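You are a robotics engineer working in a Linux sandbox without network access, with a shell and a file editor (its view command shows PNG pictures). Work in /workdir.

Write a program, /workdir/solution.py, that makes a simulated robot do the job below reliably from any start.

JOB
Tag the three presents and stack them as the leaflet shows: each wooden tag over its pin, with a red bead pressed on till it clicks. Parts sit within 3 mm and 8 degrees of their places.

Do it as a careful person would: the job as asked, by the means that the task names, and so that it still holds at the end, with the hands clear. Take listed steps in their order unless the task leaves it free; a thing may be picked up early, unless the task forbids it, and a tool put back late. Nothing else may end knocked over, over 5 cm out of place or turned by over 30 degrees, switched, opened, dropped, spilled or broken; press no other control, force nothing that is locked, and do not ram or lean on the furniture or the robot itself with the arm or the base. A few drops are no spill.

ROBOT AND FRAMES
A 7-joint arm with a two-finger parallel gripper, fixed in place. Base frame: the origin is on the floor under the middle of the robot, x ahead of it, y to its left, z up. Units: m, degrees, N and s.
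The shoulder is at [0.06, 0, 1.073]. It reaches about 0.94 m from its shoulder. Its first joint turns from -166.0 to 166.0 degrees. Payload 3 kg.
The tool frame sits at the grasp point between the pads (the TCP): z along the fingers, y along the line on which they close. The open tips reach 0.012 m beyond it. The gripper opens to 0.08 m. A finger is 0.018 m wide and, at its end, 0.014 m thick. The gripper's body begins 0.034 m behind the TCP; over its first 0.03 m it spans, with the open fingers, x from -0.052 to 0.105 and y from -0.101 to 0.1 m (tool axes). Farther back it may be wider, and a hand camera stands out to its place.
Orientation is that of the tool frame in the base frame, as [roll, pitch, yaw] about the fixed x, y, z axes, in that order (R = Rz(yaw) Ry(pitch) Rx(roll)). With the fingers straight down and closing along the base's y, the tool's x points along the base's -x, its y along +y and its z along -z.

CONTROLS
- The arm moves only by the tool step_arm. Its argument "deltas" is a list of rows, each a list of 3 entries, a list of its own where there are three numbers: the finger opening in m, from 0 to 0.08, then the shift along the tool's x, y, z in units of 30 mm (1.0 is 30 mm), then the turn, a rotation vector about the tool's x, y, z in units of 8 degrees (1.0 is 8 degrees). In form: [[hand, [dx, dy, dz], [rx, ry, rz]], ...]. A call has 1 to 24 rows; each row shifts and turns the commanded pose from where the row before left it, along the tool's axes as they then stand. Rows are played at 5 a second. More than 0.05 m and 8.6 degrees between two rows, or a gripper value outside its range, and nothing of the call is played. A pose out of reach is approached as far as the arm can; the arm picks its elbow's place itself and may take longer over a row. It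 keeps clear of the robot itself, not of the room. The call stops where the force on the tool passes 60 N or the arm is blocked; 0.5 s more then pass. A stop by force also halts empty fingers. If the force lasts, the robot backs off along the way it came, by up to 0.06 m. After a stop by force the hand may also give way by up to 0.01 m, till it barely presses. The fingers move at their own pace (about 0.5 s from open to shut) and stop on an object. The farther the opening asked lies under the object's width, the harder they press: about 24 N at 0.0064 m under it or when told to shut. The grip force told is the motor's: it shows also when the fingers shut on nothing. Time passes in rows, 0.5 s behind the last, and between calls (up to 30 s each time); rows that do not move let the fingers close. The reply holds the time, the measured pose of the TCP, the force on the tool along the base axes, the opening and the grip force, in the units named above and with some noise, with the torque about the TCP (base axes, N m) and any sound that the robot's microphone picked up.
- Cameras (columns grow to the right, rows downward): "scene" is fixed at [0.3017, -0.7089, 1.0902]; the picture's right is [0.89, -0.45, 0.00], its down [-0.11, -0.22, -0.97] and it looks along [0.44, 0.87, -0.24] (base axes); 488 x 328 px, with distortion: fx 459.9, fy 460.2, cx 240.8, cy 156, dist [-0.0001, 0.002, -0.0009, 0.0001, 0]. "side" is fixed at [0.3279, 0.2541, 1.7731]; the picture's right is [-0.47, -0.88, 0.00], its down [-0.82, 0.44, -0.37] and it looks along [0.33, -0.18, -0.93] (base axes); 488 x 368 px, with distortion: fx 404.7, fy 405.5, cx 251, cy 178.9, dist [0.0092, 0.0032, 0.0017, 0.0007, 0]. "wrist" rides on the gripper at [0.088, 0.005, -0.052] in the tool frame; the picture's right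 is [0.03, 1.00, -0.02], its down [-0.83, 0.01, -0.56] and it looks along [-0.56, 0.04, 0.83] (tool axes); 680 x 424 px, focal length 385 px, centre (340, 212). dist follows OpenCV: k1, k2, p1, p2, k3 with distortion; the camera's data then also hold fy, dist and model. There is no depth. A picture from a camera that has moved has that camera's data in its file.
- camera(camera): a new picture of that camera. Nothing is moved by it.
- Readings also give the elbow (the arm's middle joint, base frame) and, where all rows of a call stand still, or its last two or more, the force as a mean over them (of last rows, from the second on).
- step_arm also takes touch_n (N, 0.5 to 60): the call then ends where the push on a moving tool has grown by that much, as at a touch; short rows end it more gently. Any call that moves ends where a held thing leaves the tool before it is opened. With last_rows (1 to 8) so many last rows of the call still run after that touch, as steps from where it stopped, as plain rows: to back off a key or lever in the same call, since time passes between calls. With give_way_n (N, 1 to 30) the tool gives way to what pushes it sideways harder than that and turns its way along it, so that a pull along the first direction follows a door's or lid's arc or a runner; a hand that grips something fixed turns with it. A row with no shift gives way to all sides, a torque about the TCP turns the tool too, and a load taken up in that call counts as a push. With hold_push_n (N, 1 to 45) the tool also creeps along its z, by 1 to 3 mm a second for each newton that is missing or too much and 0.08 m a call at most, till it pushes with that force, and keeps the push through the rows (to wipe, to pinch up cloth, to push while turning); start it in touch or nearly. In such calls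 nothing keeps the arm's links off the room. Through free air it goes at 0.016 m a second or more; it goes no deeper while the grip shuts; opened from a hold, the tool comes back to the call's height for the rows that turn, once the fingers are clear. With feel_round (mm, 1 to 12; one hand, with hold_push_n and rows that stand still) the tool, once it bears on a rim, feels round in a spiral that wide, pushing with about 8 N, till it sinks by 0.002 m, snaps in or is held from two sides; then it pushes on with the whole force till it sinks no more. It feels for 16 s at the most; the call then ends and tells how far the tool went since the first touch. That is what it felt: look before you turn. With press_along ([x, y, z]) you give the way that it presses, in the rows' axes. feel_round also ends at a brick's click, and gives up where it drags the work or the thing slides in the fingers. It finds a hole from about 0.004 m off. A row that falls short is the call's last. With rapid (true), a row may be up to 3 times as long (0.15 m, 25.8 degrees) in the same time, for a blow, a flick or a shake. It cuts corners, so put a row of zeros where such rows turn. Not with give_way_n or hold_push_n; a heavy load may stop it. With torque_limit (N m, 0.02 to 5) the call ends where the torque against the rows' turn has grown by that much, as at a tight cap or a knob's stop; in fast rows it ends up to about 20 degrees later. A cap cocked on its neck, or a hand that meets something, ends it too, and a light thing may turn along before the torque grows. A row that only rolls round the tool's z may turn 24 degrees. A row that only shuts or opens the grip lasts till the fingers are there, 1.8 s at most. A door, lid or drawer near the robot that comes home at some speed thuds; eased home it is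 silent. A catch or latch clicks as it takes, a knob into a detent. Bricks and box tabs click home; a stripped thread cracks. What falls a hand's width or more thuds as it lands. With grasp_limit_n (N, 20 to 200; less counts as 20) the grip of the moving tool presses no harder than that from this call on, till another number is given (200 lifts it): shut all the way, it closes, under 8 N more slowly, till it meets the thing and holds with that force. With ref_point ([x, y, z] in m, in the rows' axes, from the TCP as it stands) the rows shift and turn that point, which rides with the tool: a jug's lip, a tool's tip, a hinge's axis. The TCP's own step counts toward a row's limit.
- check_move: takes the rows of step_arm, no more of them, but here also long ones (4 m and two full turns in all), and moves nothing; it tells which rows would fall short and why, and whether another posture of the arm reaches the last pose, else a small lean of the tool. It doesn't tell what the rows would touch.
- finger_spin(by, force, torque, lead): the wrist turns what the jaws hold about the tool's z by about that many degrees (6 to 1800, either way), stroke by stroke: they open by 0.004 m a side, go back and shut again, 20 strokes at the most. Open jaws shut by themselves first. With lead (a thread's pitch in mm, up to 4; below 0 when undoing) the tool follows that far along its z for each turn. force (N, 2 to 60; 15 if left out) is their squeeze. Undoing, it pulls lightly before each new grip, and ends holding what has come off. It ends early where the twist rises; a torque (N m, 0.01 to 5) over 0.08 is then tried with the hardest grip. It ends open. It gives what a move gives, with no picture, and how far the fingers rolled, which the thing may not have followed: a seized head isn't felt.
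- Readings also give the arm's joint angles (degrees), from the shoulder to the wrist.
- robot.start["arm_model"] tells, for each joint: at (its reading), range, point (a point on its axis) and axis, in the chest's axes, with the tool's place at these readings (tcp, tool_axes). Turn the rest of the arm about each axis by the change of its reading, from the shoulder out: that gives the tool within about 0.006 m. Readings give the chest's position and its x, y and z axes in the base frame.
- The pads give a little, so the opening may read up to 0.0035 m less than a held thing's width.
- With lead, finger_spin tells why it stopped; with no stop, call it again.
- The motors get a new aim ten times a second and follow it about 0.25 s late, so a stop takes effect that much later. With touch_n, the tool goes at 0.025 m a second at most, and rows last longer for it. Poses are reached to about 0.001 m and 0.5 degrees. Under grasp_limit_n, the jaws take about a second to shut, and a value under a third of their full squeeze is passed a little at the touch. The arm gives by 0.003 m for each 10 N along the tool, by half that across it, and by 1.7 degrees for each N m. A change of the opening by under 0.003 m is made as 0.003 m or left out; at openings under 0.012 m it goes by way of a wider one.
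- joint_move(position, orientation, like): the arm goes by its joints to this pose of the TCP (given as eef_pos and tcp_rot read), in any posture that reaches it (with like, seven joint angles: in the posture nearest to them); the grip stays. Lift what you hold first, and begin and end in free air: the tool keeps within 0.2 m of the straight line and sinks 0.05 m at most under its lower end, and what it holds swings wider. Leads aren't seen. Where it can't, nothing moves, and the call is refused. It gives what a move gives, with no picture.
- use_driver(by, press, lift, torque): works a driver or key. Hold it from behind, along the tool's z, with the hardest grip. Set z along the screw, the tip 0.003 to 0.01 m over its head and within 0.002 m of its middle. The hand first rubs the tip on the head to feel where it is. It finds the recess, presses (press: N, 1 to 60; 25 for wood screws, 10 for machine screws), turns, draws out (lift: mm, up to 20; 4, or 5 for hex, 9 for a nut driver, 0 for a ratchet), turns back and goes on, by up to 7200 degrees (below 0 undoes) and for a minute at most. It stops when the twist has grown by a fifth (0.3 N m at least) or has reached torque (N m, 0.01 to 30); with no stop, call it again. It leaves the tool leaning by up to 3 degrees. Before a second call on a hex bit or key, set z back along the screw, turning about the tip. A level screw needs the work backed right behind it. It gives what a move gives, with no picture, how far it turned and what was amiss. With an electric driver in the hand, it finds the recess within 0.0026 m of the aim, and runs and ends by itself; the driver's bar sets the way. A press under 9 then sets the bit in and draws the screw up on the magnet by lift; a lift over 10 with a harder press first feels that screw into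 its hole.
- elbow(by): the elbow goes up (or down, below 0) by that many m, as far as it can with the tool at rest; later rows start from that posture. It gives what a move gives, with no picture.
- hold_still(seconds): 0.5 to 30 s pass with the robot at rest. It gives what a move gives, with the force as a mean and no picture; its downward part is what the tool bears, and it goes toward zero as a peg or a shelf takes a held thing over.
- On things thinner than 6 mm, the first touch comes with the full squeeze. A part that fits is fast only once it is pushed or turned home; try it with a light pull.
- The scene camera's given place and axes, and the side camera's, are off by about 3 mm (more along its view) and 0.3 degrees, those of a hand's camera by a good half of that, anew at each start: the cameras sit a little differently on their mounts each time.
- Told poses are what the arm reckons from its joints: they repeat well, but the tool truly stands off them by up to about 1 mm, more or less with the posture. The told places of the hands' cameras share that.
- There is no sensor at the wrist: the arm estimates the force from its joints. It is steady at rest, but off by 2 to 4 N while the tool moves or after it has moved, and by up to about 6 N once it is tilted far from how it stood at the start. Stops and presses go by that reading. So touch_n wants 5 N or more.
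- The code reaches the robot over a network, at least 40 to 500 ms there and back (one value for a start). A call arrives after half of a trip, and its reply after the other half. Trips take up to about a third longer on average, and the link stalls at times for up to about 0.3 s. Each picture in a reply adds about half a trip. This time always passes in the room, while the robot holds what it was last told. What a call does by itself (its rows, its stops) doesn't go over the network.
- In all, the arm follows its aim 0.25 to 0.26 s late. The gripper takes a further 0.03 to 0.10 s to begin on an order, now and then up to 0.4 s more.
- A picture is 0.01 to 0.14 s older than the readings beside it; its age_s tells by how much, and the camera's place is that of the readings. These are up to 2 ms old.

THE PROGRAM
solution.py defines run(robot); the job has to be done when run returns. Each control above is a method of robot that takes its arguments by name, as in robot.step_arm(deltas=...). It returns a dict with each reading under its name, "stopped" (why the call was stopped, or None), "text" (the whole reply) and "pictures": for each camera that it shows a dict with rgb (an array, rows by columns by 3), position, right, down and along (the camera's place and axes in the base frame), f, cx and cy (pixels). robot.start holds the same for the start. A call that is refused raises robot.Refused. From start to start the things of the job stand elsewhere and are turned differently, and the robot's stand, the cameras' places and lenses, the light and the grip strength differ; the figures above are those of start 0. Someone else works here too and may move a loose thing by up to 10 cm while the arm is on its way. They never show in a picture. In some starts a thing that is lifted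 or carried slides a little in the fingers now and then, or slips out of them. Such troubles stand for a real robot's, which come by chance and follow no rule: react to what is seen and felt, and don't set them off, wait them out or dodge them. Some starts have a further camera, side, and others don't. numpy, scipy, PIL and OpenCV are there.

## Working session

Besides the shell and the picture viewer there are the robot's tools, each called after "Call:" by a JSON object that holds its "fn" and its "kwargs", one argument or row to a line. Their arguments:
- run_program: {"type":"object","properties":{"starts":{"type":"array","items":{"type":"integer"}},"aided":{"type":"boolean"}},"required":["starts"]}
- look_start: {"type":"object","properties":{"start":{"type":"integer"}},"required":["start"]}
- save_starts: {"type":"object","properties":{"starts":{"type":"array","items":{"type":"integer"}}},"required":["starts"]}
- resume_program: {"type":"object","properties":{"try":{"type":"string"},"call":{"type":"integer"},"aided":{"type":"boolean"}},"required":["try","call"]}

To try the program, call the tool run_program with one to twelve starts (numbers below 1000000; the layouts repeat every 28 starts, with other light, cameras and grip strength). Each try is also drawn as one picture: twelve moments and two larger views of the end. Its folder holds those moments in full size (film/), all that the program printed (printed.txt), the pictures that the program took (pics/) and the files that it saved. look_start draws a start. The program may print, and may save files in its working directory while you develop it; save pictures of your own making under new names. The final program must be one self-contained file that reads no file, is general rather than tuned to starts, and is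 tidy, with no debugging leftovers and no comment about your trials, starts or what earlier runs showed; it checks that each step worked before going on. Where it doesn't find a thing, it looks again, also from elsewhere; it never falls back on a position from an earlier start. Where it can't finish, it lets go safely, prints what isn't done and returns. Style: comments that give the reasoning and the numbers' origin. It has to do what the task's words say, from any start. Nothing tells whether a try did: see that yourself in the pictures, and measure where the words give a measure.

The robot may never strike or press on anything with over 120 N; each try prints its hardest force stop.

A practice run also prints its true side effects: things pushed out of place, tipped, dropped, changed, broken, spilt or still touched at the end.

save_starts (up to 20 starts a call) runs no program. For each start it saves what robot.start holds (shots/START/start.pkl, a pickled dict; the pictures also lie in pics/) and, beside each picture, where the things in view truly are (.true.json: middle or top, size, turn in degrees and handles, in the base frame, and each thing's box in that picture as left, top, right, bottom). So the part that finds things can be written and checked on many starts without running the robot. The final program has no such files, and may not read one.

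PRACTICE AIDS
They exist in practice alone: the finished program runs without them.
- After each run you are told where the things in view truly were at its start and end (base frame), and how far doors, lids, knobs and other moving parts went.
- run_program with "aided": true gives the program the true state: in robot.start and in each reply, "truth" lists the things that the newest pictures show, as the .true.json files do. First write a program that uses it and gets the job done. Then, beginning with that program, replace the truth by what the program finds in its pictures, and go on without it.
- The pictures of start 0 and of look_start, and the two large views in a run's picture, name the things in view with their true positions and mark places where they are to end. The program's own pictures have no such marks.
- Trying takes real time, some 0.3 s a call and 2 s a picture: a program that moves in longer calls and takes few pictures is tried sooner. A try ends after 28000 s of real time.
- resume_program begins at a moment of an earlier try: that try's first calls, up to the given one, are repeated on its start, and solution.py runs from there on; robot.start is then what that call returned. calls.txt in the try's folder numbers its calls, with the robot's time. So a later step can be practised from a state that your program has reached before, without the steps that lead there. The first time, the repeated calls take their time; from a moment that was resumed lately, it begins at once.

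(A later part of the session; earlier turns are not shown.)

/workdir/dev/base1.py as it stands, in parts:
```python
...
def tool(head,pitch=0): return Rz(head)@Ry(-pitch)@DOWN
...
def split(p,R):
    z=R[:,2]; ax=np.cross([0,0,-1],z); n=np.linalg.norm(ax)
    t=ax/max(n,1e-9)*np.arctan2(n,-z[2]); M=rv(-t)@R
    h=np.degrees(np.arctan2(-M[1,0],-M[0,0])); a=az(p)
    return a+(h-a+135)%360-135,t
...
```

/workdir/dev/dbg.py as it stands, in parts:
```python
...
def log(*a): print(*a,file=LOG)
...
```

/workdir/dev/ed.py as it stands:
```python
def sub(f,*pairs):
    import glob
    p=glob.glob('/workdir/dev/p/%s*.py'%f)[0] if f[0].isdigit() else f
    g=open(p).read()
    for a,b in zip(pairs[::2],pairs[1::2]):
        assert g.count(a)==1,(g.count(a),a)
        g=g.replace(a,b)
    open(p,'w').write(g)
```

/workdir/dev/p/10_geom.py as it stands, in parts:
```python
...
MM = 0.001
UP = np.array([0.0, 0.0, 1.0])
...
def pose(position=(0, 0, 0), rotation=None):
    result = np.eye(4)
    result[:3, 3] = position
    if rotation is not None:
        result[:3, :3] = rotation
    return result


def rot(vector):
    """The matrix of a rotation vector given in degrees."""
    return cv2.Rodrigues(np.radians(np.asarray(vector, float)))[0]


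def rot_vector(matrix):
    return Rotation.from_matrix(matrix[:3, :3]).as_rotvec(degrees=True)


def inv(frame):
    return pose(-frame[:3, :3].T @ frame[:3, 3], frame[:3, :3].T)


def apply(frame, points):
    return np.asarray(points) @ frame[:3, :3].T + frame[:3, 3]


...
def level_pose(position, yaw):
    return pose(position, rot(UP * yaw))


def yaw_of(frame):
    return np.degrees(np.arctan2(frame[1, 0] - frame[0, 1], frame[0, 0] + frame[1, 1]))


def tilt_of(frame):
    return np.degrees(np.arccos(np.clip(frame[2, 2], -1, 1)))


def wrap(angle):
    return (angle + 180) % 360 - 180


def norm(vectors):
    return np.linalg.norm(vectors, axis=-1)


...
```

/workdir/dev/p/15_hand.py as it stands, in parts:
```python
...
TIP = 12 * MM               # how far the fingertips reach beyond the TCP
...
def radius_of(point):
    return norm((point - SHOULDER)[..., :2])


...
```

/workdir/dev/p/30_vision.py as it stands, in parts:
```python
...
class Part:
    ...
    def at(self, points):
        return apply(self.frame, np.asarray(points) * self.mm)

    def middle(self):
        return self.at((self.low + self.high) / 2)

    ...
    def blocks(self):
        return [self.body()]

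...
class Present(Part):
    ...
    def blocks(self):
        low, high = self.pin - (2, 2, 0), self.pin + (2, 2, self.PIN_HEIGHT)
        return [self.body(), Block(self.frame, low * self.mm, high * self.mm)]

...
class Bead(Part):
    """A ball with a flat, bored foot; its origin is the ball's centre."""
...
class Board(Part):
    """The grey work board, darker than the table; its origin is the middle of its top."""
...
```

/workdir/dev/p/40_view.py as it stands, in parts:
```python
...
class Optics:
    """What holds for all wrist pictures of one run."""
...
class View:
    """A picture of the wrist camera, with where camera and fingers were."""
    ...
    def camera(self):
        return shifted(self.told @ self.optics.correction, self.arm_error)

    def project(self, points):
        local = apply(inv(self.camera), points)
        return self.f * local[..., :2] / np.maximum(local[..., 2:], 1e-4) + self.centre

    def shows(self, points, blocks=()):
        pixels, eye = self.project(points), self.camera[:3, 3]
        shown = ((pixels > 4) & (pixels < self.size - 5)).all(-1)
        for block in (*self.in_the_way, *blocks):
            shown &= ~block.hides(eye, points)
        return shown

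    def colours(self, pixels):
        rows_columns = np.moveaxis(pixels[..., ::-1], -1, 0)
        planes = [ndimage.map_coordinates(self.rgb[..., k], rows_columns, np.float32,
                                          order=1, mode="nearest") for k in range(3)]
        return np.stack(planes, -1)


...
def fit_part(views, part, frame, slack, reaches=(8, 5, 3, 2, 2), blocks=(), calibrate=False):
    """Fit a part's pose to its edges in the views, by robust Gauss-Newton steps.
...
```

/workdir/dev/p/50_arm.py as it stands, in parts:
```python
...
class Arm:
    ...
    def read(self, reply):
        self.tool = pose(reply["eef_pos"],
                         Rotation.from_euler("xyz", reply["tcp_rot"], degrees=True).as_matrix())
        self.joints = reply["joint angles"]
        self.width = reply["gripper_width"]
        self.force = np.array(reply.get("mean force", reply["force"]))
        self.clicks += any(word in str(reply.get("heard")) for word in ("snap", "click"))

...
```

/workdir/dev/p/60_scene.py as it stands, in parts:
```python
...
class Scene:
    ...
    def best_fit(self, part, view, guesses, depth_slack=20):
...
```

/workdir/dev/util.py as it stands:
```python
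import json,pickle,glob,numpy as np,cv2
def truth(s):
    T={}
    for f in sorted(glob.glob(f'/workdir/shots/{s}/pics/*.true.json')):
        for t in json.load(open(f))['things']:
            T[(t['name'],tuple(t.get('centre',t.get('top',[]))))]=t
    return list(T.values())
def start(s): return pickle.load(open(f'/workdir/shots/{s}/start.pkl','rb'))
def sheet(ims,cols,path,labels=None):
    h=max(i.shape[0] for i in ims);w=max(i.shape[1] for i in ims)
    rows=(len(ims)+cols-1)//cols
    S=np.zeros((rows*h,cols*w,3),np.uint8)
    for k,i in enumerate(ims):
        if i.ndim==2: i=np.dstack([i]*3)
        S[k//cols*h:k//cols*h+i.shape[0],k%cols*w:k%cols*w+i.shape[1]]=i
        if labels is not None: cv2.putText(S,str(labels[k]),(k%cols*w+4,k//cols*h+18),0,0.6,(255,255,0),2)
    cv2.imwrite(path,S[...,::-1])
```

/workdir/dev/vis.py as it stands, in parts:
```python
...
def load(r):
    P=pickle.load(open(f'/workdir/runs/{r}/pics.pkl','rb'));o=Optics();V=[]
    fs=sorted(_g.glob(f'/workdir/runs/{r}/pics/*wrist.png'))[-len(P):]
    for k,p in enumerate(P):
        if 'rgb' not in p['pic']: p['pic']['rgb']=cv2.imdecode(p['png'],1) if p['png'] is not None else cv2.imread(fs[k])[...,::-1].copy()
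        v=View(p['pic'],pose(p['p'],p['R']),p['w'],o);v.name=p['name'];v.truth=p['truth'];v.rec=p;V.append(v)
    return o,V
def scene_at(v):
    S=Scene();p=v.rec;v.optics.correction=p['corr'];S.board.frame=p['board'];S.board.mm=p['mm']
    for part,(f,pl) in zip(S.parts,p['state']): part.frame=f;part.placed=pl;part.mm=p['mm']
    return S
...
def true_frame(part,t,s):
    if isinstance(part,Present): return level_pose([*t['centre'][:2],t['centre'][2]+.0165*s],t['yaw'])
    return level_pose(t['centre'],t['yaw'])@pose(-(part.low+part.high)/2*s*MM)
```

```bash
cd /workdir/dev; cat > lay.py <<'E'
from vis import *
for s in range(28):
    T=truth(s);B=[t for t in T if t['name']=='tagging board'][0];sc=B['size'][0]/.76
    F=level_pose(B['centre'],B['yaw'])
    o=f"{s:2d} s{sc:.2f} r{radius_of(F[:3,3]):.2f} "
    for n in ('big brown','slim green','starry','reindeer','nutcracker','candy','red bead'):
        for t in T:
            if t['name'].startswith(n):
                p=apply(inv(F),t['centre'])*1e3/sc;o+=f"| {p[0]:.0f},{p[1]:.0f}"+(f",{wrap(t['yaw']-B['yaw']):.0f} " if n!='red bead' else '')
    print(o)
E
python3 lay.py
```

```text
Traceback (most recent call last):
  File "/workdir/dev/lay.py", line 3, in <module>
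    T=truth(s);B=[t for t in T if t['name']=='tagging board'][0];sc=B['size'][0]/.76
                 ~~~~~~~~~~~~~~~~~~~~~~~~~~~~~~~~~~~~~~~~~~~~^^^
IndexError: list index out of range
```

```bash
cd /workdir/dev; ls ../shots | wc -l; python3 - <<'E'
from util import *
import glob,re
for s in range(40):
    T=truth(s);print(s,len([t for t in T if any(w in t['name'] for w in ('present',' tag','bead'))]),any('board' in t['name'] for t in T),end=' ; ')
E
```

```text
40
0 9 False ; 1 9 False ; 2 9 True ; 3 9 True ; 4 9 True ; 5 9 False ; 6 9 True ; 7 9 True ; 8 9 False ; 9 9 False ; 10 9 False ; 11 9 True ; 12 9 True ; 13 9 False ; 14 9 False ; 15 9 False ; 16 9 True ; 17 9 False ; 18 9 False ; 19 9 False ; 20 9 False ; 21 9 False ; 22 9 False ; 23 9 True ; 24 9 True ; 25 9 False ; 26 9 False ; 27 9 False ; 28 9 False ; 29 9 False ; 30 9 True ; 31 9 False ; 32 9 False ; 33 9 False ; 34 9 True ; 35 9 True ; 36 9 True ; 37 9 False ; 38 9 True ; 39 9 True ; 
```

```bash
cd /workdir/dev; cat > lay.py <<'E'
from vis import *
for s in range(40):
    T=truth(s);B=[t for t in T if t['name']=='tagging board']
    if not B: continue
    B=B[0];sc=B['size'][0]/.76
    F=level_pose(B['centre'],B['yaw'])
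    o=f"{s:2d} s{sc:.2f} r{radius_of(F[:3,3]):.2f} "
    for n in ('big brown','slim green','starry','reindeer','nutcracker','candy','red bead'):
        for t in T:
            if t['name'].startswith(n):
                p=apply(inv(F),t['centre'])*1e3/sc;o+=f"| {p[0]:.0f},{p[1]:.0f}"+(f",{wrap(t['yaw']-B['yaw']):.0f} " if n!='red bead' else '')
    print(o)
E
python3 lay.py
```

```text
 2 s0.93 r0.52 | 11,-70,-160 | -201,3,-176 | -368,108,22 | 340,68,-14 | 250,58,-160 | 172,60,-167 | 195,-115| 394,2| 302,-85
 3 s0.94 r0.68 | -2,49,-9 | -238,29,-170 | -413,-24,-23 | 332,72,-175 | 252,57,34 | 179,58,-8 | 220,-129| 318,-21| 226,-11
 4 s0.92 r0.68 | -4,60,-163 | -190,22,-165 | -378,115,107 | 332,63,-15 | 246,66,13 | 176,63,174 | 349,-89| 204,-115| 222,-87
 6 s0.96 r0.70 | -33,41,-8 | -6,-101,-76 | -340,-54,90 | 338,65,-178 | 249,60,-173 | 178,56,159 | 217,-118| 194,-94| 322,-58
 7 s0.97 r0.61 | -10,54,-170 | -100,-94,69 | -315,3,157 | 332,60,169 | 254,64,-22 | 174,59,-176 | 192,-16| 172,-105| 281,-9
11 s0.93 r0.68 | -5,42,-3 | -125,-100,79 | -344,14,-69 | 339,67,166 | 252,59,15 | 173,57,-157 | 275,-15| 304,10| 199,-25
12 s0.95 r0.65 | -34,9,98 | -216,84,50 | -357,35,132 | 337,61,178 | 248,63,165 | 172,55,-180 | 362,-30| 307,-58| 207,-122
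16 s0.98 r0.67 | 40,0,85 | -260,-25,-7 | -346,2,-14 | 334,66,-174 | 249,65,-7 | 172,61,165 | 344,-102| 329,-56| 353,-5
23 s0.97 r0.59 | -73,-3,-54 | -250,-46,64 | -251,117,-92 | 342,66,11 | 253,67,6 | 170,61,179 | 199,-49| 351,-23| 198,113
24 s0.95 r0.67 | -35,-42,-46 | -233,36,-172 | -334,-74,14 | 335,62,-167 | 246,60,-4 | 178,58,165 | 238,-82| 403,41| 400,-9
30 s0.93 r0.52 | 11,-70,-160 | -201,3,-176 | -368,108,22 | 340,68,-14 | 250,58,-160 | 172,60,-167 | 195,-115| 394,2| 302,-85
34 s0.96 r0.70 | -33,41,-8 | -6,-101,-76 | -340,-54,90 | 338,65,-178 | 249,60,-173 | 178,56,159 | 217,-118| 194,-94| 322,-58
35 s0.97 r0.61 | -11,53,-170 | -100,-94,69 | -315,3,157 | 332,60,169 | 253,65,-22 | 173,58,-176 | 192,-16| 172,-105| 281,-9
36 s0.95 r0.56 | 2,47,2 | 18,-117,-74 | -374,84,114 | 340,60,-166 | 247,63,164 | 177,54,26 | 356,-36| 187,-2| 323,-122
38 s0.98 r0.64 | -6,24,-56 | -262,-61,-145 | -361,28,9 | 333,62,-26 | 251,63,-160 | 179,62,-33 | 329,-44| 175,-105| 357,-96
39 s0.93 r0.68 | -5,42,-3 | -124,-99,79 | -344,14,-69 | 339,67,166 | 252,59,15 | 174,58,-157 | 275,-15| 304,10| 200,-24
```

```bash
cd /workdir/dev; cat > st.py <<'E'
from vis import *
ims=[];lab=[]
for s in (1,5,15,17,21,25):
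    o,V=load(f'015_start{s}');best=None
    for k,v in enumerate(V):
        if v.rec['board'] is None: continue
        S=scene_at(v)
        if not all(t.placed for t in S.tags): continue
        x,y=np.meshgrid(np.arange(150,370,.333),np.arange(100,20,-.333));P=S.board.at(np.stack([x,y,x*0+8],-1))
        sh=v.shows(P[::10,::10],S.blocks()).mean();d=norm(v.camera[:3,3]-P[120,330]);q=sh/d**.5
        if best is None or q>best[0]: best=(q,k,v.colours(v.project(P)))
    im=np.uint8(255*(best[2]/255)**.7).copy()
    for x,y,a,b,h in Board.FITTINGS[:3]:
        cv2.rectangle(im,(int((x-a/2-150)*3),int((100-y-b/2)*3)),(int((x+a/2-150)*3),int((100-y+b/2)*3)),(0,255,255))
    ims.append(im);lab.append(f'{s}:{best[1]}')
sheet(ims,2,'../v/a.png',lab)
E
python3 st.py
```

```text
(no output)
```

View /workdir/v/a.png

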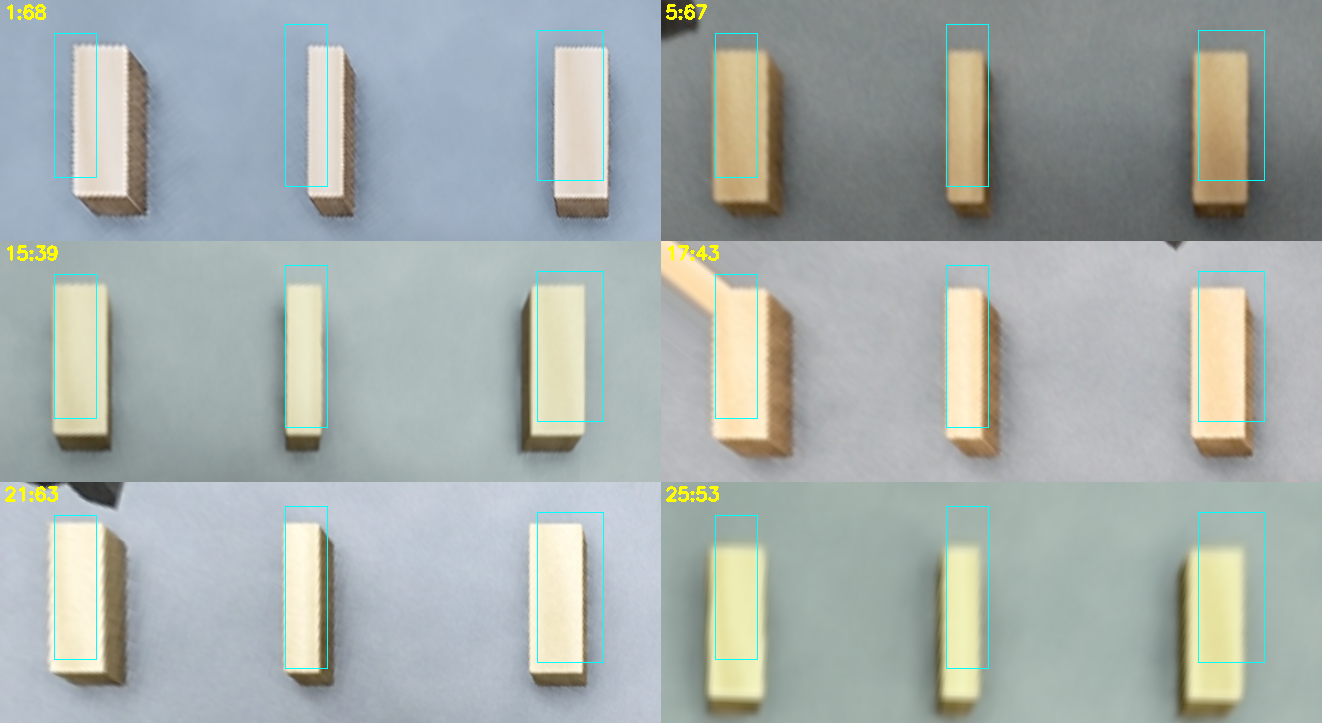

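```bash
cd /workdir/dev; cat > hand_set.py <<'E'
# collects all in-hand pictures: (run, pic index, part index, guess frame)
from vis import *
import re,sys
def in_hand(run):
    L=open(f'/workdir/runs/{run}/log.txt').read().splitlines();out=[];k=None;name=None
    for i,l in enumerate(L):
        m=re.match(r'\s+#(\d+) pic (\d+)',l)
        if m: k=int(m.group(2))
        if l.startswith('hold change') or "isn't seen in the fingers" in l: out.append(k)
    return out
def held(v,S):
    return min(S.parts[1:],key=lambda p:norm(p.middle()-v.tool[:3,3])+p.placed)
def truth_of(v,p):
    c=[t for t in v.truth or [] if p.name.split()[0] in t['name'] and any(w in t['name'] for w in ('present',' tag','bead'))]
    return min(c,key=lambda t:norm(np.array(t['centre'])-p.middle()),default=None)
if __name__=='__main__':
    ims=[];lab=[]
    for run in ['014_start0','014_start7']+[f'015_start{s}' for s in (1,5,15,17,21,25)]:
        o,V=load(run)
        for k in in_hand(run):
            v=V[k];S=scene_at(v);p=held(v,S)
            if isinstance(p,Bead):
                c=np.int32(v.project(v.tool[:3,3]));ims.append(np.uint8(255*(v.rgb[c[1]-60:c[1]+70,c[0]-70:c[0]+70]/255)**.7));lab.append(f'{run[9:]}:{k}')
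    sheet(ims,9,'../v/a.png',lab)
E
python3 hand_set.py
```

```text
(no output)
```

View /workdir/v/a.png

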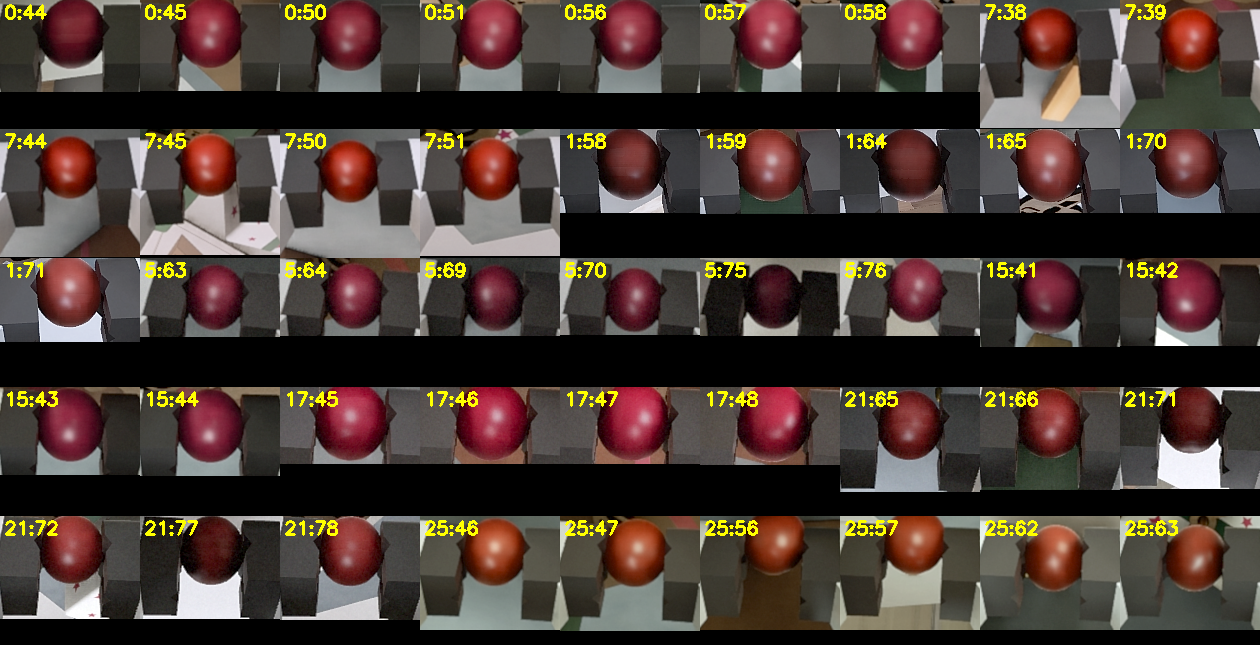

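```bash
cd /workdir/dev; cp -r p old/p015; cat > e7.py <<'E'
from ed import sub
sub('30',
"""    FITTINGS = ((340, 65, 22, 50, 8), (252, 65, 14, 54, 8), (175, 65, 14, 48, 8),""",
"""    FITTINGS = ((336, 60, 18, 50, 8), (251, 60, 12, 50, 8), (176.5, 60, 18, 50, 8),""",
"""        return rim, np.cross(sight, out), out, np.ones(len(out), bool)""",
"""        # In the hand's shadow it may be duller than the paper behind it: any contrast will do.
        return rim, np.cross(sight, out), out, np.zeros(len(out), bool)""")
E
python3 e7.py; cat > tb.py <<'E'
from hand_set import *
QUIET[0]=1
for run in ['014_start0','014_start7']+[f'015_start{s}' for s in (1,5,15,17,21,25)]:
    o,V=load(run);s=run[9:]+': '
    for k in in_hand(run):
        v=V[k];S=scene_at(v);p=held(v,S)
        if isinstance(p,Bead):
            t=truth_of(v,p);T=np.array(t['centre'])-UP*.0009
            g=pose(v.tool[:3,3]-UP*(TIP+2*MM-Bead.FOOT*p.mm))
            f=fit_part([v],p,g,(3,3,1,.001,.001,.001),(12,8,5,3,3,2,2))
            s+=f" {k} {f.score:.2f}/{f.count:.0f} {np.round(apply(inv(v.tool),f.frame[:3,3])*1e3,1)} e{np.round((f.frame[:3,3]-T)@v.tool[:3,:3]*1e3,1)}|"
    print(re.sub(r' +',' ',s))
E
python3 tb.py
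```

```text
0: 44 1.00/34 [-0. -0. 7.7] e[-0.8 -0.1 -0.9]| 45 1.00/34 [ 0.6 -0.3 7.7] e[-0.3 0.3 -0.9]| 50 1.00/35 [-0.2 -0.4 7.3] e[-0.8 0.6 -1. ]| 51 1.00/35 [ 0. -0.1 7.5] e[-0.2 0.4 -0.3]| 56 1.00/36 [ 0. -0.3 7.3] e[-0.9 0.2 -0.3]| 57 1.00/36 [ 0.5 -0.4 7.3] e[-0.6 0.3 -1. ]| 58 1.00/36 [-0.1 -0.2 7.6] e[-1.3 0.4 -0.2]|
7: 38 1.00/36 [-0.3 -0.4 7.4] e[-0.3 -0.6 -0.3]| 39 1.00/36 [ 0.5 -0. 6.6] e[-0. -0.6 -0.5]| 44 1.00/33 [-0.2 -0.3 7.5] e[-0.1 0.1 0. ]| 45 1.00/34 [ 0.2 -0.1 7.9] e[ 0. -0.4 0.3]| 50 1.00/36 [-1.4 -0.3 7.1] e[ 0. -0.4 0. ]| 51 1.00/36 [-1. -0. 7.4] e[ 0.3 -0.4 0.4]|
1: 58 1.00/36 [-0.3 0.4 7.3] e[-0.4 0.3 -0. ]| 59 1.00/36 [0.6 0.1 6.7] e[-0. -0.1 -1.2]| 64 1.00/36 [-0.8 0.3 7.5] e[-0.8 0.6 0.1]| 65 0.97/36 [0.6 0.1 6.5] e[ 0.6 0.2 -0.9]| 70 1.00/35 [ 0.2 -0.5 7.7] e[-0.5 -0.4 -0.5]| 71 1.00/35 [-0. 0. 7.7] e[-0.5 -0.2 -0.5]|
5: 63 1.00/35 [-0.2 0.5 6.9] e[-0.5 -0.2 -0.2]| 64 1.00/34 [-0. 0.4 7. ] e[ 0. -0.6 -0.6]| 69 1.00/35 [-0.1 0.4 6.5] e[-0. -0.7 -0.2]| 70 1.00/26 [-3.1 0.3 7.7] e[-0.5 0.2 -0.9]| 75 1.00/35 [-0.7 -0.1 7.4] e[-1.1 0.6 -0.4]| 76 1.00/33 [1.2 0.4 8. ] e[-0.6 -0.1 -0.7]|
15: 41 1.00/36 [-0.7 -0.5 6.7] e[-0.5 -0.6 -0. ]| 42 1.00/35 [-1.1 -0.4 7.4] e[-1.4 -0.4 1.1]| 43 1.00/35 [ 0.2 -0.4 6.7] e[ 0.7 -0.3 0.1]| 44 1.00/36 [-0.7 -0.3 6.7] e[-0.1 -0.8 0.3]|
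17: 45 1.00/31 [-0.3 -0.3 7. ] e[-0. 0. -1.]| 46 1.00/32 [-0.7 -0.2 7.2] e[-1.2 -0.4 -0.5]| 47 1.00/32 [-0.2 -0. 7. ] e[-0.5 -0.5 -1.1]| 48 1.00/32 [-0.8 0.1 7.1] e[-0.3 -0.4 -0.2]|
21: 65 1.00/36 [-0.9 -0.4 6.9] e[-1. 0.2 -0.4]| 66 1.00/35 [-0.3 -0.3 7.1] e[ 0.2 0.1 -0.6]| 71 1.00/36 [-1. -0.1 8.4] e[-0.7 -0.6 0.1]| 72 1.00/36 [-0.4 -0. 8. ] e[-0.1 -0.2 -0.6]| 77 1.00/35 [-0.9 0.1 7.9] e[-0.4 -0.5 0.6]| 78 1.00/35 [-0. -0.3 7.2] e[ 0.1 0.7 -0.1]|
25: 46 1.00/36 [0.3 0.2 7.3] e[-0.3 0.7 -1.3]| 47 0.97/36 [0.6 0.5 7.1] e[-0.7 0.2 -1. ]| 56 0.88/21 [1.2 0.7 7. ] e[-1.9 0.9 -2.4]| 57 1.00/34 [ 2.4 -0. 9.5] e[-0.6 -0.3 -0.8]| 62 1.00/34 [-2.8 0.2 7.7] e[ 1. -0.1 -1.7]| 63 1.00/35 [-2.8 0.4 7.8] e[ 1.2 0.5 -2.2]|
```

```bash
cd /workdir/dev; cat > mkset.py <<'E'
from hand_set import *
QUIET[0]=1
D=[]
for d in sorted(glob.glob('/workdir/runs/01[45]_*')):
    run=d.split('/')[-1]
    if run=='014_start8': continue
    o,V=load(run)
    for k in in_hand(run):
        v=V[k];S=scene_at(v);p=held(v,S)
        if not isinstance(p,Bead): D.append((run[4:]+f':{k}',v.rec,S.parts.index(p)))
pickle.dump(D,open('inhand.pkl','wb'));print(len(D))
E
python3 mkset.py; cat > tt.py <<'E'
from hand_set import *
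QUIET[0]=1
D=pickle.load(open('inhand.pkl','rb'))
def mk(rec):
    v=View(rec['pic'],pose(rec['p'],rec['R']),rec['w'],Optics());v.rec=rec;v.truth=rec['truth'];return v,scene_at(v)
def err(v,p,f):
    t=truth_of(v,p)
    if t is None: return None
    k=p.frame;p.frame=f;m=p.middle() if isinstance(p,Tag) else p.at(UP*-16.2);p.frame=k
    return f"{np.round((m-t['centre'])@v.tool[:3,:3]*1e3,1)} dyaw {wrap(yaw_of(f)-t['yaw']):.1f} tilt {tilt_of(f):.0f}/{t.get('tilt')}"
if __name__=='__main__':
  for name,rec,i in D:
    v,S=mk(rec);p=S.parts[i];p.MIN_SCORE=0
    f=S.best_fit(p,v,[p.frame])
    if f and f.score>.93: continue
    print(name,p.name[:5],f and f'{f.score:.2f}/{f.count:.0f}',f and err(v,p,f.frame))
    if isinstance(p,Present): continue
    R=[];t0=time.time()
    piv=v.tool@pose((0,0,.008))
    for dx,dz,pi,ro,ya in itertools.product((0,-3,3),(0,-4,4),(0,-12,12),(0,),(0,-7,7)):
        g=piv@pose(np.array([dx,0,dz])*MM,rot((ro,pi,ya)))@inv(piv)@p.frame
        R.append((fit_part([v],p,g,(20,20,20,10,10,10),(12,8,8,5,5,3,3,2)),(dx,dz,pi,ya)))
    b=max(R,key=lambda r:r[0].evidence)[0]
    ch=inv(piv)@b.frame@inv(p.frame)@piv
    print(f'     -> {b.score:.2f}/{b.count:.0f}',err(v,p,b.frame),'change',np.round(ch[:3,3]*1e3,1),np.round(rot_vector(ch)),'hits',sum(r[0].score>b.score-.02 for r in R),f'{time.time()-t0:.1f}s')
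E
python3 tt.py | sed 's/  */ /g'
```

```text
216
start0:28 reind 0.22/388 [ -0.6 0.3 -13.2] dyaw 1.0 tilt 0/0
 -> 0.91/447 [-0.2 -0. -1.5] dyaw 0.6 tilt 3/0 change [-0.6 -0.5 11.1] [-0. -3. 0.] hits 1 3.2s
start0:34 nutcr 0.49/202 [ -1.5 0.5 -12.4] dyaw 2.6 tilt 4/1
 -> 0.62/162 [ -4.1 0. -12.1] dyaw 2.1 tilt 13/1 change [0.3 0.2 0.8] [ 1. 13. -2.] hits 11 1.9s
start0:40 candy 0.55/221 [ -0.2 -1.6 -15.5] dyaw -0.6 tilt 1/0
 -> 0.82/475 [ -0.4 -1. -12.7] dyaw 1.4 tilt 28/0 change [6.9 0.3 2.1] [-0. 28. -2.] hits 1 2.1s
start7:22 reind 0.29/401 [ -1.1 -0.4 -11.7] dyaw 0.7 tilt 2/0
 -> 0.65/437 [-0.1 0.1 -3.5] dyaw 0.3 tilt 11/0 change [-1.7 0.3 5.1] [ 3. -10. -0.] hits 1 3.4s
start7:28 nutcr 0.50/372 [ -1.8 0.7 -13.6] dyaw 0.1 tilt 3/0
 -> 0.62/385 [ -1.5 0.4 -17.7] dyaw 0.3 tilt 11/0 change [ 0.6 -0.6 -3.3] [ 1. 11. 1.] hits 3 3.3s
start7:33 candy 0.91/498 [-0.5 -0.6 -0.1] dyaw 0.3 tilt 0/0
 -> 0.91/498 [-0.5 -0.6 -0.1] dyaw 0.3 tilt 0/0 change [ 0.3 0.3 -0.1] [ 0. 0. -0.] hits 3 3.9s
start7:34 candy 0.28/386 [ -0.4 1.7 -13.4] dyaw -0.1 tilt 1/0
 -> 0.51/274 [ -3.7 2.6 -17.3] dyaw 9.7 tilt 5/0 change [-4.5 0.3 -4.7] [ 2. -3. -10.] hits 1 3.4s
start1:34 reind None None
 -> 1.00/463 [-0.3 0. -1. ] dyaw 0.3 tilt 1/1 change [ 1.1 -0.4 -5.7] [-1. -0. -7.] hits 1 3.5s
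start1:40 reind 0.28/388 [ -0.5 -1.2 -17. ] dyaw 1.3 tilt 2/0
 -> 0.64/409 [ 3.1 -1.2 -7.1] dyaw 0.6 tilt 13/0 change [0.9 0.6 5.5] [ -2. -12. 0.] hits 1 3.3s
start1:44 nutcr 0.55/382 [-0.6 0.6 6.6] dyaw 0.6 tilt 1/0
 -> 0.96/351 [ 0.6 0.3 -0.5] dyaw -0.2 tilt 0/0 change [-0.4 0.1 -6. ] [ 0. -0. 1.] hits 1 3.7s
start1:45 nutcr 0.75/382 [2. 0.7 0.2] dyaw 0.9 tilt 2/3
 -> 0.98/352 [ 0.5 0.5 -0.5] dyaw 0.0 tilt 3/3 change [-0.9 -0.2 -1.2] [-2. -3. 1.] hits 2 3.3s
start1:46 nutcr 0.64/246 [ 1.7 0.1 -6.3] dyaw 0.0 tilt 3/4
 -> 0.98/372 [ 0.4 0.3 -0.2] dyaw 0.1 tilt 4/4 change [-1.9 0.8 6.5] [-6. -0. 1.] hits 1 2.4s
start1:48 nutcr 0.65/137 [ 3.9 -0.3 -13. ] dyaw -0.4 tilt 2/0
 -> 0.66/267 [ 5.4 -0.3 -7.1] dyaw -1.1 tilt 14/0 change [ 1.4 -0.2 4.6] [ -0. -14. 1.] hits 29 1.5s
start1:52 candy 0.47/419 [-2.5 0.5 6.7] dyaw -5.6 tilt 3/2
 -> 0.98/416 [ 0.6 0.1 -0.7] dyaw -0.2 tilt 2/2 change [ 0.5 -0. -5.5] [-2. -0. -4.] hits 4 3.6s
start1:54 candy 0.37/194 [ -1.2 -0.4 -10.2] dyaw 0.3 tilt 0/0
 -> 0.77/22 [ -8.7 0.3 -18.3] dyaw -1.1 tilt 12/0 change [-8.1 3.6 -7.1] [-11. 4. 1.] hits 1 1.9s
start15:10 green 0.56/157 [ 0.6 1.1 -4.4] dyaw 2.0 tilt 13/0
start15:20 reind 0.51/424 [-0.5 0.1 4. ] dyaw 1.2 tilt 1/0
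 -> 1.00/459 [-0.6 -0.3 0.7] dyaw -0.2 tilt 0/0 change [ 0.1 -0.2 -4.5] [-0. 0. 0.] hits 2 3.4s
start15:25 reind 0.27/409 [ 1.9 2.2 -17.7] dyaw 0.9 tilt 3/0
 -> 0.63/425 [ 2.9 1.7 -5. ] dyaw 1.0 tilt 9/0 change [-0.7 -0.1 8. ] [ 1. -8. -1.] hits 1 3.2s
start15:31 nutcr 0.46/201 [ -1. 2.7 -11.9] dyaw 1.3 tilt 6/0
 -> 0.90/79 [ 1.7 4.7 -19.2] dyaw 11.2 tilt 11/0 change [ 4.8 1.8 -6.5] [ -1. 12. -10.] hits 1 1.9s
start15:37 candy 0.52/219 [ 0.3 -0.4 -13.6] dyaw -1.3 tilt 1/1
 -> 0.76/104 [ -4.6 -8.7 -11.2] dyaw -7.3 tilt 24/1 change [ 1.4 -10. 1.5] [ 6. 24. 8.] hits 1 2.1s
start17:25 reind 0.47/444 [-0.4 0.6 5. ] dyaw 1.5 tilt 2/0
 -> 1.00/421 [ 0.2 0.5 -0.3] dyaw 0.3 tilt 0/0 change [ 0.8 0.5 -5.8] [ 0. -0. -0.] hits 1 3.6s
start17:26 reind 0.84/421 [-1.3 -0.5 0.7] dyaw 0.5 tilt 1/3
 -> 1.00/424 [-0. -0.4 -0.3] dyaw 0.0 tilt 3/3 change [ 2.7 -0.3 -1.9] [2. 2. 1.] hits 1 3.3s
start17:27 reind 0.57/418 [ 2.5 -2.1 -8.8] dyaw 0.2 tilt 4/5
 -> 0.72/425 [ 4.2 -1.9 -7. ] dyaw 0.6 tilt 5/5 change [ 2.5 -0.2 2.7] [3. 3. 0.] hits 3 3.1s
start17:29 reind 0.50/413 [ 2.5 -0.7 -12.5] dyaw -1.1 tilt 3/0
 -> 1.00/423 [ 0. -0.1 -0.8] dyaw -0.2 tilt 0/0 change [-2.9 0.8 11.4] [-1. -2. -1.] hits 1 3.1s
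start17:35 nutcr 0.58/201 [ 4.2 -0.1 -13.9] dyaw -1.1 tilt 6/0
 -> 0.81/252 [ 3.7 -0.2 -10. ] dyaw -1.9 tilt 20/0 change [-3.6 -2.2 2.9] [ 6. -18. 3.] hits 3 1.8s
start17:41 candy 0.54/153 [ -2.6 0.3 -14.1] dyaw -1.0 tilt 1/0
 -> 0.67/102 [ -6.6 3.6 -10.9] dyaw 6.3 tilt 14/0 change [-1.5 4.4 4. ] [-5. 14. -6.] hits 12 1.4s
start2:28 reind 0.40/415 [0.7 0.2 3.9] dyaw -0.4 tilt 0/0
 -> 1.00/442 [0.8 0.1 0. ] dyaw 0.1 tilt 0/0 change [-0.2 0.3 -4.2] [ 0. -0. -1.] hits 2 3.4s
start2:29 reind 0.46/385 [2.6 0.4 1.5] dyaw 0.6 tilt 1/1
 -> 1.00/419 [0.2 0.7 0. ] dyaw 0.1 tilt 1/1 change [-3.2 -0.1 -1.1] [ 1. -0. 1.] hits 3 3.3s
start2:30 reind 0.27/286 [ -2.3 0.5 -15. ] dyaw 0.2 tilt 1/0
 -> 0.75/376 [ 1.8 0.7 -4.8] dyaw 2.6 tilt 10/0 change [1.6 1.3 7.9] [ -1. -10. -3.] hits 1 2.9s
start2:34 nutcr 0.91/507 [0.2 0.5 0.1] dyaw 0.6 tilt 0/0
 -> 0.91/507 [0.2 0.5 0.1] dyaw 0.6 tilt 0/0 change [-0. 0.3 -1. ] [-0. -0. 0.] hits 2 3.7s
start2:35 nutcr 0.68/471 [-4.4 0. 0.2] dyaw 0.0 tilt 1/4
 -> 0.95/507 [ 0.6 0. -0.5] dyaw 0.2 tilt 4/4 change [ 0.3 -0.1 2.3] [ 0. -4. 0.] hits 1 3.6s
start2:36 nutcr 0.61/243 [ -8. -0.2 -10.1] dyaw -0.2 tilt 4/0
 -> 0.74/441 [-6.5 -0.6 -8.6] dyaw -0.1 tilt 8/0 change [1.2 0.2 2.8] [-3. 12. -0.] hits 9 2.1s
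start2:41 candy 0.60/412 [ 1.3 0.8 -1.4] dyaw -3.0 tilt 1/0
 -> 0.91/426 [-0.2 0.2 -0.5] dyaw 0.0 tilt 0/0 change [-1.1 -0.1 -0.2] [ 0. 0. -4.] hits 3 3.3s
start2:42 candy 0.68/128 [ -0.1 -1.9 -16.5] dyaw 5.2 tilt 2/0
 -> 0.96/80 [ -3.1 -2.4 -11.7] dyaw 2.7 tilt 29/0 change [4.9 0.2 3.1] [-2. 29. 1.] hits 1 1.8s
start20:25 reind 0.49/458 [ 1.4 0.7 -1. ] dyaw -3.2 tilt 3/0
 -> 0.77/462 [-2.3 -0.5 2.5] dyaw 1.6 tilt 3/0 change [-2.7 -0.1 2.3] [ 4. -2. -4.] hits 1 3.5s
start20:27 reind 0.32/403 [ 2.1 2. -11.6] dyaw 0.2 tilt 1/1
 -> 0.62/412 [ 6.5 -1.1 -8.1] dyaw 3.7 tilt 16/1 change [ 3.5 -1.2 -2.7] [ -0. -16. -5.] hits 2 3.4s
start20:31 nutcr 0.54/419 [ 0.5 -0.1 4.8] dyaw 0.2 tilt 1/0
 -> 1.00/406 [ 0.3 -0.5 -0.6] dyaw 0.3 tilt 0/0 change [ 0.7 -0.3 -6.3] [-1. -0. -0.] hits 1 3.6s
start20:36 nutcr 0.75/188 [ 4.4 -0.6 -19.3] dyaw 0.8 tilt 4/1
 -> 0.70/232 [ 7.5 -2. -19.2] dyaw -1.7 tilt 5/1 change [ 7.4 -2.4 -1.8] [4. 2. 2.] hits 18 1.8s
start21:36 reind 0.48/426 [2.1 0.5 4.7] dyaw 1.1 tilt 1/0
 -> 0.99/453 [ 0.2 0.3 -0.5] dyaw 0.6 tilt 0/0 change [-1.9 0. -5.2] [-0. 0. -0.] hits 1 3.5s
start21:39 reind None None
 -> 1.00/456 [ 0.7 -0.2 0.3] dyaw -0.1 tilt 15/15 change [ 0.8 -0.1 1.4] [ 0. -15. 2.] hits 3 3.5s
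start21:44 reind 0.55/351 [ 0.9 0. -16.9] dyaw -0.4 tilt 1/0
 -> 0.63/420 [ 1.6 0.4 -6.1] dyaw 1.0 tilt 14/0 change [-2.2 0.9 5.6] [ -2. -14. -1.] hits 4 3.4s
start21:50 nutcr 0.56/317 [-2.7 -0.5 -9.3] dyaw -0.2 tilt 0/8
 -> 0.71/298 [ -2.4 -0.8 -10.3] dyaw -1.0 tilt 14/8 change [-4.1 -0.4 0.2] [ -0. -14. 2.] hits 1 2.8s
start21:55 nutcr 0.70/238 [ 1.8 2.1 -18.8] dyaw 1.6 tilt 1/0
 -> 0.73/234 [ -0.6 0.9 -17.5] dyaw 6.9 tilt 3/0 change [-1.6 -1. 0.6] [ 2. -1. -6.] hits 7 2.1s
start21:61 candy 0.52/213 [ 2.6 0.5 -14.5] dyaw 0.3 tilt 2/0
 -> 0.71/219 [ 2.9 -0.4 -14.9] dyaw 4.7 tilt 14/0 change [ 5.4 -1.3 -1.1] [ 1. 13. -4.] hits 1 2.2s
start25:25 reind 0.39/424 [ 0.4 -0. 6.8] dyaw 0.3 tilt 2/0
 -> 1.00/454 [-0.1 0.2 -0. ] dyaw 0.1 tilt 0/0 change [-1. 0.2 -7. ] [ 0. -0. 0.] hits 1 3.4s
start25:30 reind 0.29/335 [ -0.5 0.7 -18.5] dyaw 1.2 tilt 1/0
 -> 0.63/406 [ 3. 0.7 -7.3] dyaw 1.2 tilt 14/0 change [0.7 0.1 5.8] [ -1. -14. -0.] hits 1 3.2s
start25:36 nutcr 0.49/304 [ -0.6 -0.8 -11.6] dyaw -0.3 tilt 2/0
 -> 0.72/171 [ -3.5 -1. -17. ] dyaw -1.4 tilt 12/0 change [-1.5 -0.1 -5.1] [ 1. 12. 1.] hits 1 2.6s
start25:42 candy 0.37/306 [ 0.8 0.5 -15.9] dyaw 2.5 tilt 1/0
 -> 0.56/235 [ 1.7 0.3 -19.8] dyaw 1.3 tilt 3/0 change [ 1.9 -0. -4.3] [ 1. 2. -0.] hits 2 2.7s
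start3:20 reind 0.39/367 [1.2 0.3 6.1] dyaw -2.2 tilt 3/1
 -> 0.79/443 [-2.5 0.6 1.3] dyaw -1.2 tilt 3/1 change [-2.9 -0.2 -5.1] [-1. 0. 0.] hits 1 3.4s
start3:21 reind 0.76/395 [-7.1 0.6 5.9] dyaw 2.4 tilt 2/4
 -> 0.74/388 [-6.4 2.5 5.1] dyaw -3.3 tilt 2/4 change [ 1.9 0.8 -0.7] [-1. 1. 5.] hits 2 3.4s
start3:22 reind 0.52/208 [-8.5 -1.1 -5.9] dyaw 1.9 tilt 1/3
 -> 0.72/249 [-7.3 -0.5 -4.4] dyaw 2.1 tilt 15/3 change [4.1 0.3 4.7] [-0. 14. -1.] hits 2 3.2s
start3:23 reind 0.81/389 [-4.5 2. 3.4] dyaw -2.5 tilt 2/3
 -> 0.81/389 [-4.5 2. 3.4] dyaw -2.5 tilt 2/3 change [ 0.8 -0.3 -1.6] [-2. -1. -0.] hits 1 3.5s
start3:24 reind 0.43/282 [-2.2 0.8 -5.7] dyaw -2.8 tilt 4/4
 -> 0.86/432 [-1. 1. 0.6] dyaw -2.1 tilt 1/4 change [ 2.6 -0.6 5.8] [ 2. 1. -1.] hits 1 3.2s
start3:29 reind 0.39/360 [ -1.5 -0.1 -17.3] dyaw -0.5 tilt 1/0
 -> 0.70/405 [ 2.4 0. -6.7] dyaw -1.4 tilt 12/0 change [ 0.6 -1.2 6.7] [ 3. -12. 1.] hits 4 3.3s
start3:35 nutcr 0.69/244 [ 10.2 -0.2 -13.2] dyaw -2.9 tilt 24/0
 -> 0.93/312 [ 2.1 0.6 -1.7] dyaw -0.1 tilt 2/0 change [-5.9 0.5 10.6] [ 0. 2. -0.] hits 1 2.2s
start4:23 reind 0.32/440 [-2.1 4.4 5.3] dyaw -8.5 tilt 2/0
 -> 0.73/458 [-3.3 1.2 2.9] dyaw -1.1 tilt 4/0 change [-1.4 -0.5 -3.9] [-3. -4. -8.] hits 1 3.5s
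start4:24 reind 0.77/461 [-1.5 0.8 0.4] dyaw -0.7 tilt 2/4
 -> 0.81/462 [-0.1 0.4 -2.1] dyaw -0.2 tilt 1/4 change [ 3.7 -0.3 -4.3] [-0. -1. -1.] hits 1 3.8s
start4:26 reind 0.26/374 [ 1.1 0.6 -12.6] dyaw 0.8 tilt 3/1
 -> 0.68/442 [ 0.1 0.5 -3.5] dyaw 1.2 tilt 9/1 change [-3.5 -0. 5.3] [ 1. -9. -0.] hits 1 3.6s
start4:30 nutcr 0.53/486 [ 0.3 -0.2 6.5] dyaw 0.1 tilt 1/0
 -> 0.99/499 [ 0.2 0.3 -0.5] dyaw -0.2 tilt 0/0 change [ 0.1 0.3 -7.1] [-0. -0. 0.] hits 1 3.9s
start4:35 nutcr 0.57/404 [ 1.4 -0.7 -18.5] dyaw 0.4 tilt 2/0
 -> 0.65/363 [ 1.6 -0.7 -21.9] dyaw 0.0 tilt 3/0 change [-0.2 0.1 -3.4] [-1. -3. 0.] hits 1 3.5s
start5:35 reind 0.47/387 [ 0.2 0.6 -8.1] dyaw 0.3 tilt 5/10
 -> 0.77/426 [ 0.2 1.3 -2.2] dyaw 1.0 tilt 6/10 change [1.1 1.4 7.3] [-2. 3. -0.] hits 1 3.5s
start5:41 reind 0.33/332 [ 1.4 -0.1 -16.8] dyaw -0.1 tilt 0/0
 -> 0.81/417 [ 1. 1. -2.8] dyaw 0.1 tilt 5/0 change [-1.5 0.6 12.5] [ 1. -5. 0.] hits 1 3.4s
start5:47 nutcr 0.61/144 [ -0. 1.7 -15.1] dyaw 2.7 tilt 1/0
 -> 0.76/177 [ 1.2 0.8 -14.9] dyaw 2.4 tilt 25/0 change [-4.4 3. -1.6] [-11. -23. -3.] hits 12 1.7s
start5:53 candy 0.63/166 [ 0.7 0.2 -15.3] dyaw 1.7 tilt 0/0
 -> 0.70/142 [ -0.3 -1.4 -16.1] dyaw 6.6 tilt 4/0 change [ 2. -1.1 -2.4] [ 1. 2. -7.] hits 9 1.8s
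start5:58 candy 0.92/456 [-0.2 1. -1.2] dyaw 0.0 tilt 0/0
 -> 0.92/456 [-0.2 1. -1.2] dyaw 0.0 tilt 0/0 change [ 0.4 -0.2 -0.3] [ 0. 0. -0.] hits 5 3.8s
start5:59 candy 0.61/163 [ -1.1 0.3 -18.6] dyaw -1.5 tilt 5/0
 -> 0.73/149 [ -2.6 1.3 -17.4] dyaw 8.7 tilt 11/0 change [0.1 0.6 1.1] [-1. 11. -9.] hits 4 1.7s
start6:28 reind 0.40/349 [ 0.1 0.4 -17.5] dyaw -0.4 tilt 0/0
 -> 0.53/389 [ 3.1 0.6 -9.2] dyaw 2.1 tilt 13/0 change [0.1 2.2 4.1] [ -5. -12. -2.] hits 13 3.3s
start6:34 nutcr 0.57/170 [ -1.4 -0.5 -12.8] dyaw -0.3 tilt 1/0
 -> 0.78/282 [ 5.4 -0.2 -12. ] dyaw -7.1 tilt 14/0 change [9.1 0.3 0.9] [ 1. 14. 7.] hits 6 1.9s
start8:33 reind 0.66/221 [ -0.8 0.2 -16.6] dyaw -0.2 tilt 1/1
 -> 0.65/404 [ 1.4 -0.2 -7.3] dyaw 0.6 tilt 15/1 change [-1.1 -0.4 4.2] [ 1. -15. -0.] hits 19 3.7s
start8:39 nutcr 0.49/287 [ 0.2 -0.6 -10.9] dyaw 1.3 tilt 3/0
 -> 0.72/333 [ 2. -0.1 -6.2] dyaw 2.3 tilt 14/0 change [-2.7 0.8 5.3] [ -2. -14. -1.] hits 3 3.3s
```

```bash
cd /workdir/dev; cat > tt2.py <<'E'
from tt import *
G=[]
for name,rec,i in D:
    v,S=mk(rec);p=S.parts[i];t=truth_of(v,p)
    if t is None: continue
    T=true_frame(p,t,p.mm/MM);c=np.array(t['centre'])
    st=[p.frame]+[pose(c,rot(rot(UP*a)@(t.get('tilt',0),0,0)))@pose(-c)@T for a in (range(0,360,45) if t.get('tilt',0) else [0])]
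    b=max((fit_part([v],p,g,(20,20,20,10,10,10),(8,8,5,5,3,3,2)) for g in st),key=lambda f:f.evidence)
    if b.score>.88: G.append((name,i,b.frame,b.evidence))
    else: print(name,p.name[:5],round(b.score,2),end='; ')
pickle.dump(G,open('inhand_gt.pkl','wb'));print(len(G),len(D))
E
python3 tt2.py
cat > tt3.py <<'E'
from tt import *
import sys
G=pickle.load(open('inhand_gt.pkl','rb'));R={n:r for n,r,i in D}
def edge_field(picture, channel, blur):
    mix = picture @ channel / (cv2.GaussianBlur(picture.mean(2), None, 2*blur) + 15)
    dy,dx=np.gradient(cv2.GaussianBlur(mix,None,blur))
    slope=(dx+1j*dy)*blur
    return -slope / (np.abs(slope) + SOFT)
def anneal(view,part,frame,spread,N,blurs,keep,shrink,step):
    random=np.random.default_rng(0)
    marks=apply(frame,part.points[part.pattern][::step]*part.mm);run=part.tangents[part.pattern][::step]@frame[:3,:3].T
    sh=view.shows(marks);marks,run=marks[sh],run[sh]
    centre=marks.mean(0);pairs=np.vstack([marks,marks+run*1e-4])-centre
    best=np.zeros((1,6));spread=np.array(spread,float);ppm=view.f/norm(centre-view.camera[:3,3])
    for blur in blurs:
        field=edge_field(np.float32(view.rgb),part.channel,max(.8,blur*MM*ppm))
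        ch=np.vstack([best,random.choice(best,N)+random.normal(size=(N,6))*spread])
        P=pairs@Rotation.from_rotvec(-ch[:,3:],degrees=True).as_matrix()+(centre+ch[:,:3])[:,None]
        a,b=np.split(view.project(P)@(1,1j),2,1)
        n=(b-a)*1j/np.abs(b-a)
        sc=(field[np.clip(np.rint(a.imag),0,view.size[1]-1).astype(int),np.clip(np.rint(a.real),0,view.size[0]-1).astype(int)]*np.conj(n)).real.mean(1)
        best=ch[np.argsort(-sc)[:keep]];spread*=shrink
    return [pose(centre+c[:3],rot(c[3:]))@pose(-centre)@frame for c in best[:3]]
if __name__=='__main__':
  for SOFT,*cfg in eval(sys.argv[1]):
    rng=np.random.default_rng(1);ok=[];t0=time.time();bad=[]
    for name,i,F,ev in [g for g in G if g[1]>2][::3]:
        v,S=mk(R[name]);p=S.parts[i];piv=v.tool@pose((0,0,.008))
        g=piv@pose(rng.uniform(-1,1,3)*(.005,.002,.006),rot(rng.uniform(-1,1,3)*(5,20,10)))@inv(piv)@F
        b=max((fit_part([v],p,h,(20,20,20,10,10,10),(8,5,5,3,3,2)) for h in anneal(v,p,g,[.004]*3+[10]*3,*cfg)),key=lambda f:f.evidence)
        ok.append(b.evidence>ev-40)
        if not ok[-1]: bad.append(p.name[0]+name[5:])
    print(SOFT,cfg,f'{np.mean(ok):.2f} of {len(ok)} {(time.time()-t0)/len(ok):.2f}s',bad[:8])
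E
python3 tt3.py "[(.03,2000,(2,1.5,1.2,1,.7,.5),30,.6,4),(.1,2000,(2,1.5,1.2,1,.7,.5),30,.6,4)]"
```

```text
start5:21 reind 0.79; 215 216
0.03 [2000, (2, 1.5, 1.2, 1, 0.7, 0.5), 30, 0.6, 4] 1.00 of 49 0.34s []
0.1 [2000, (2, 1.5, 1.2, 1, 0.7, 0.5), 30, 0.6, 4] 1.00 of 49 0.34s []
```

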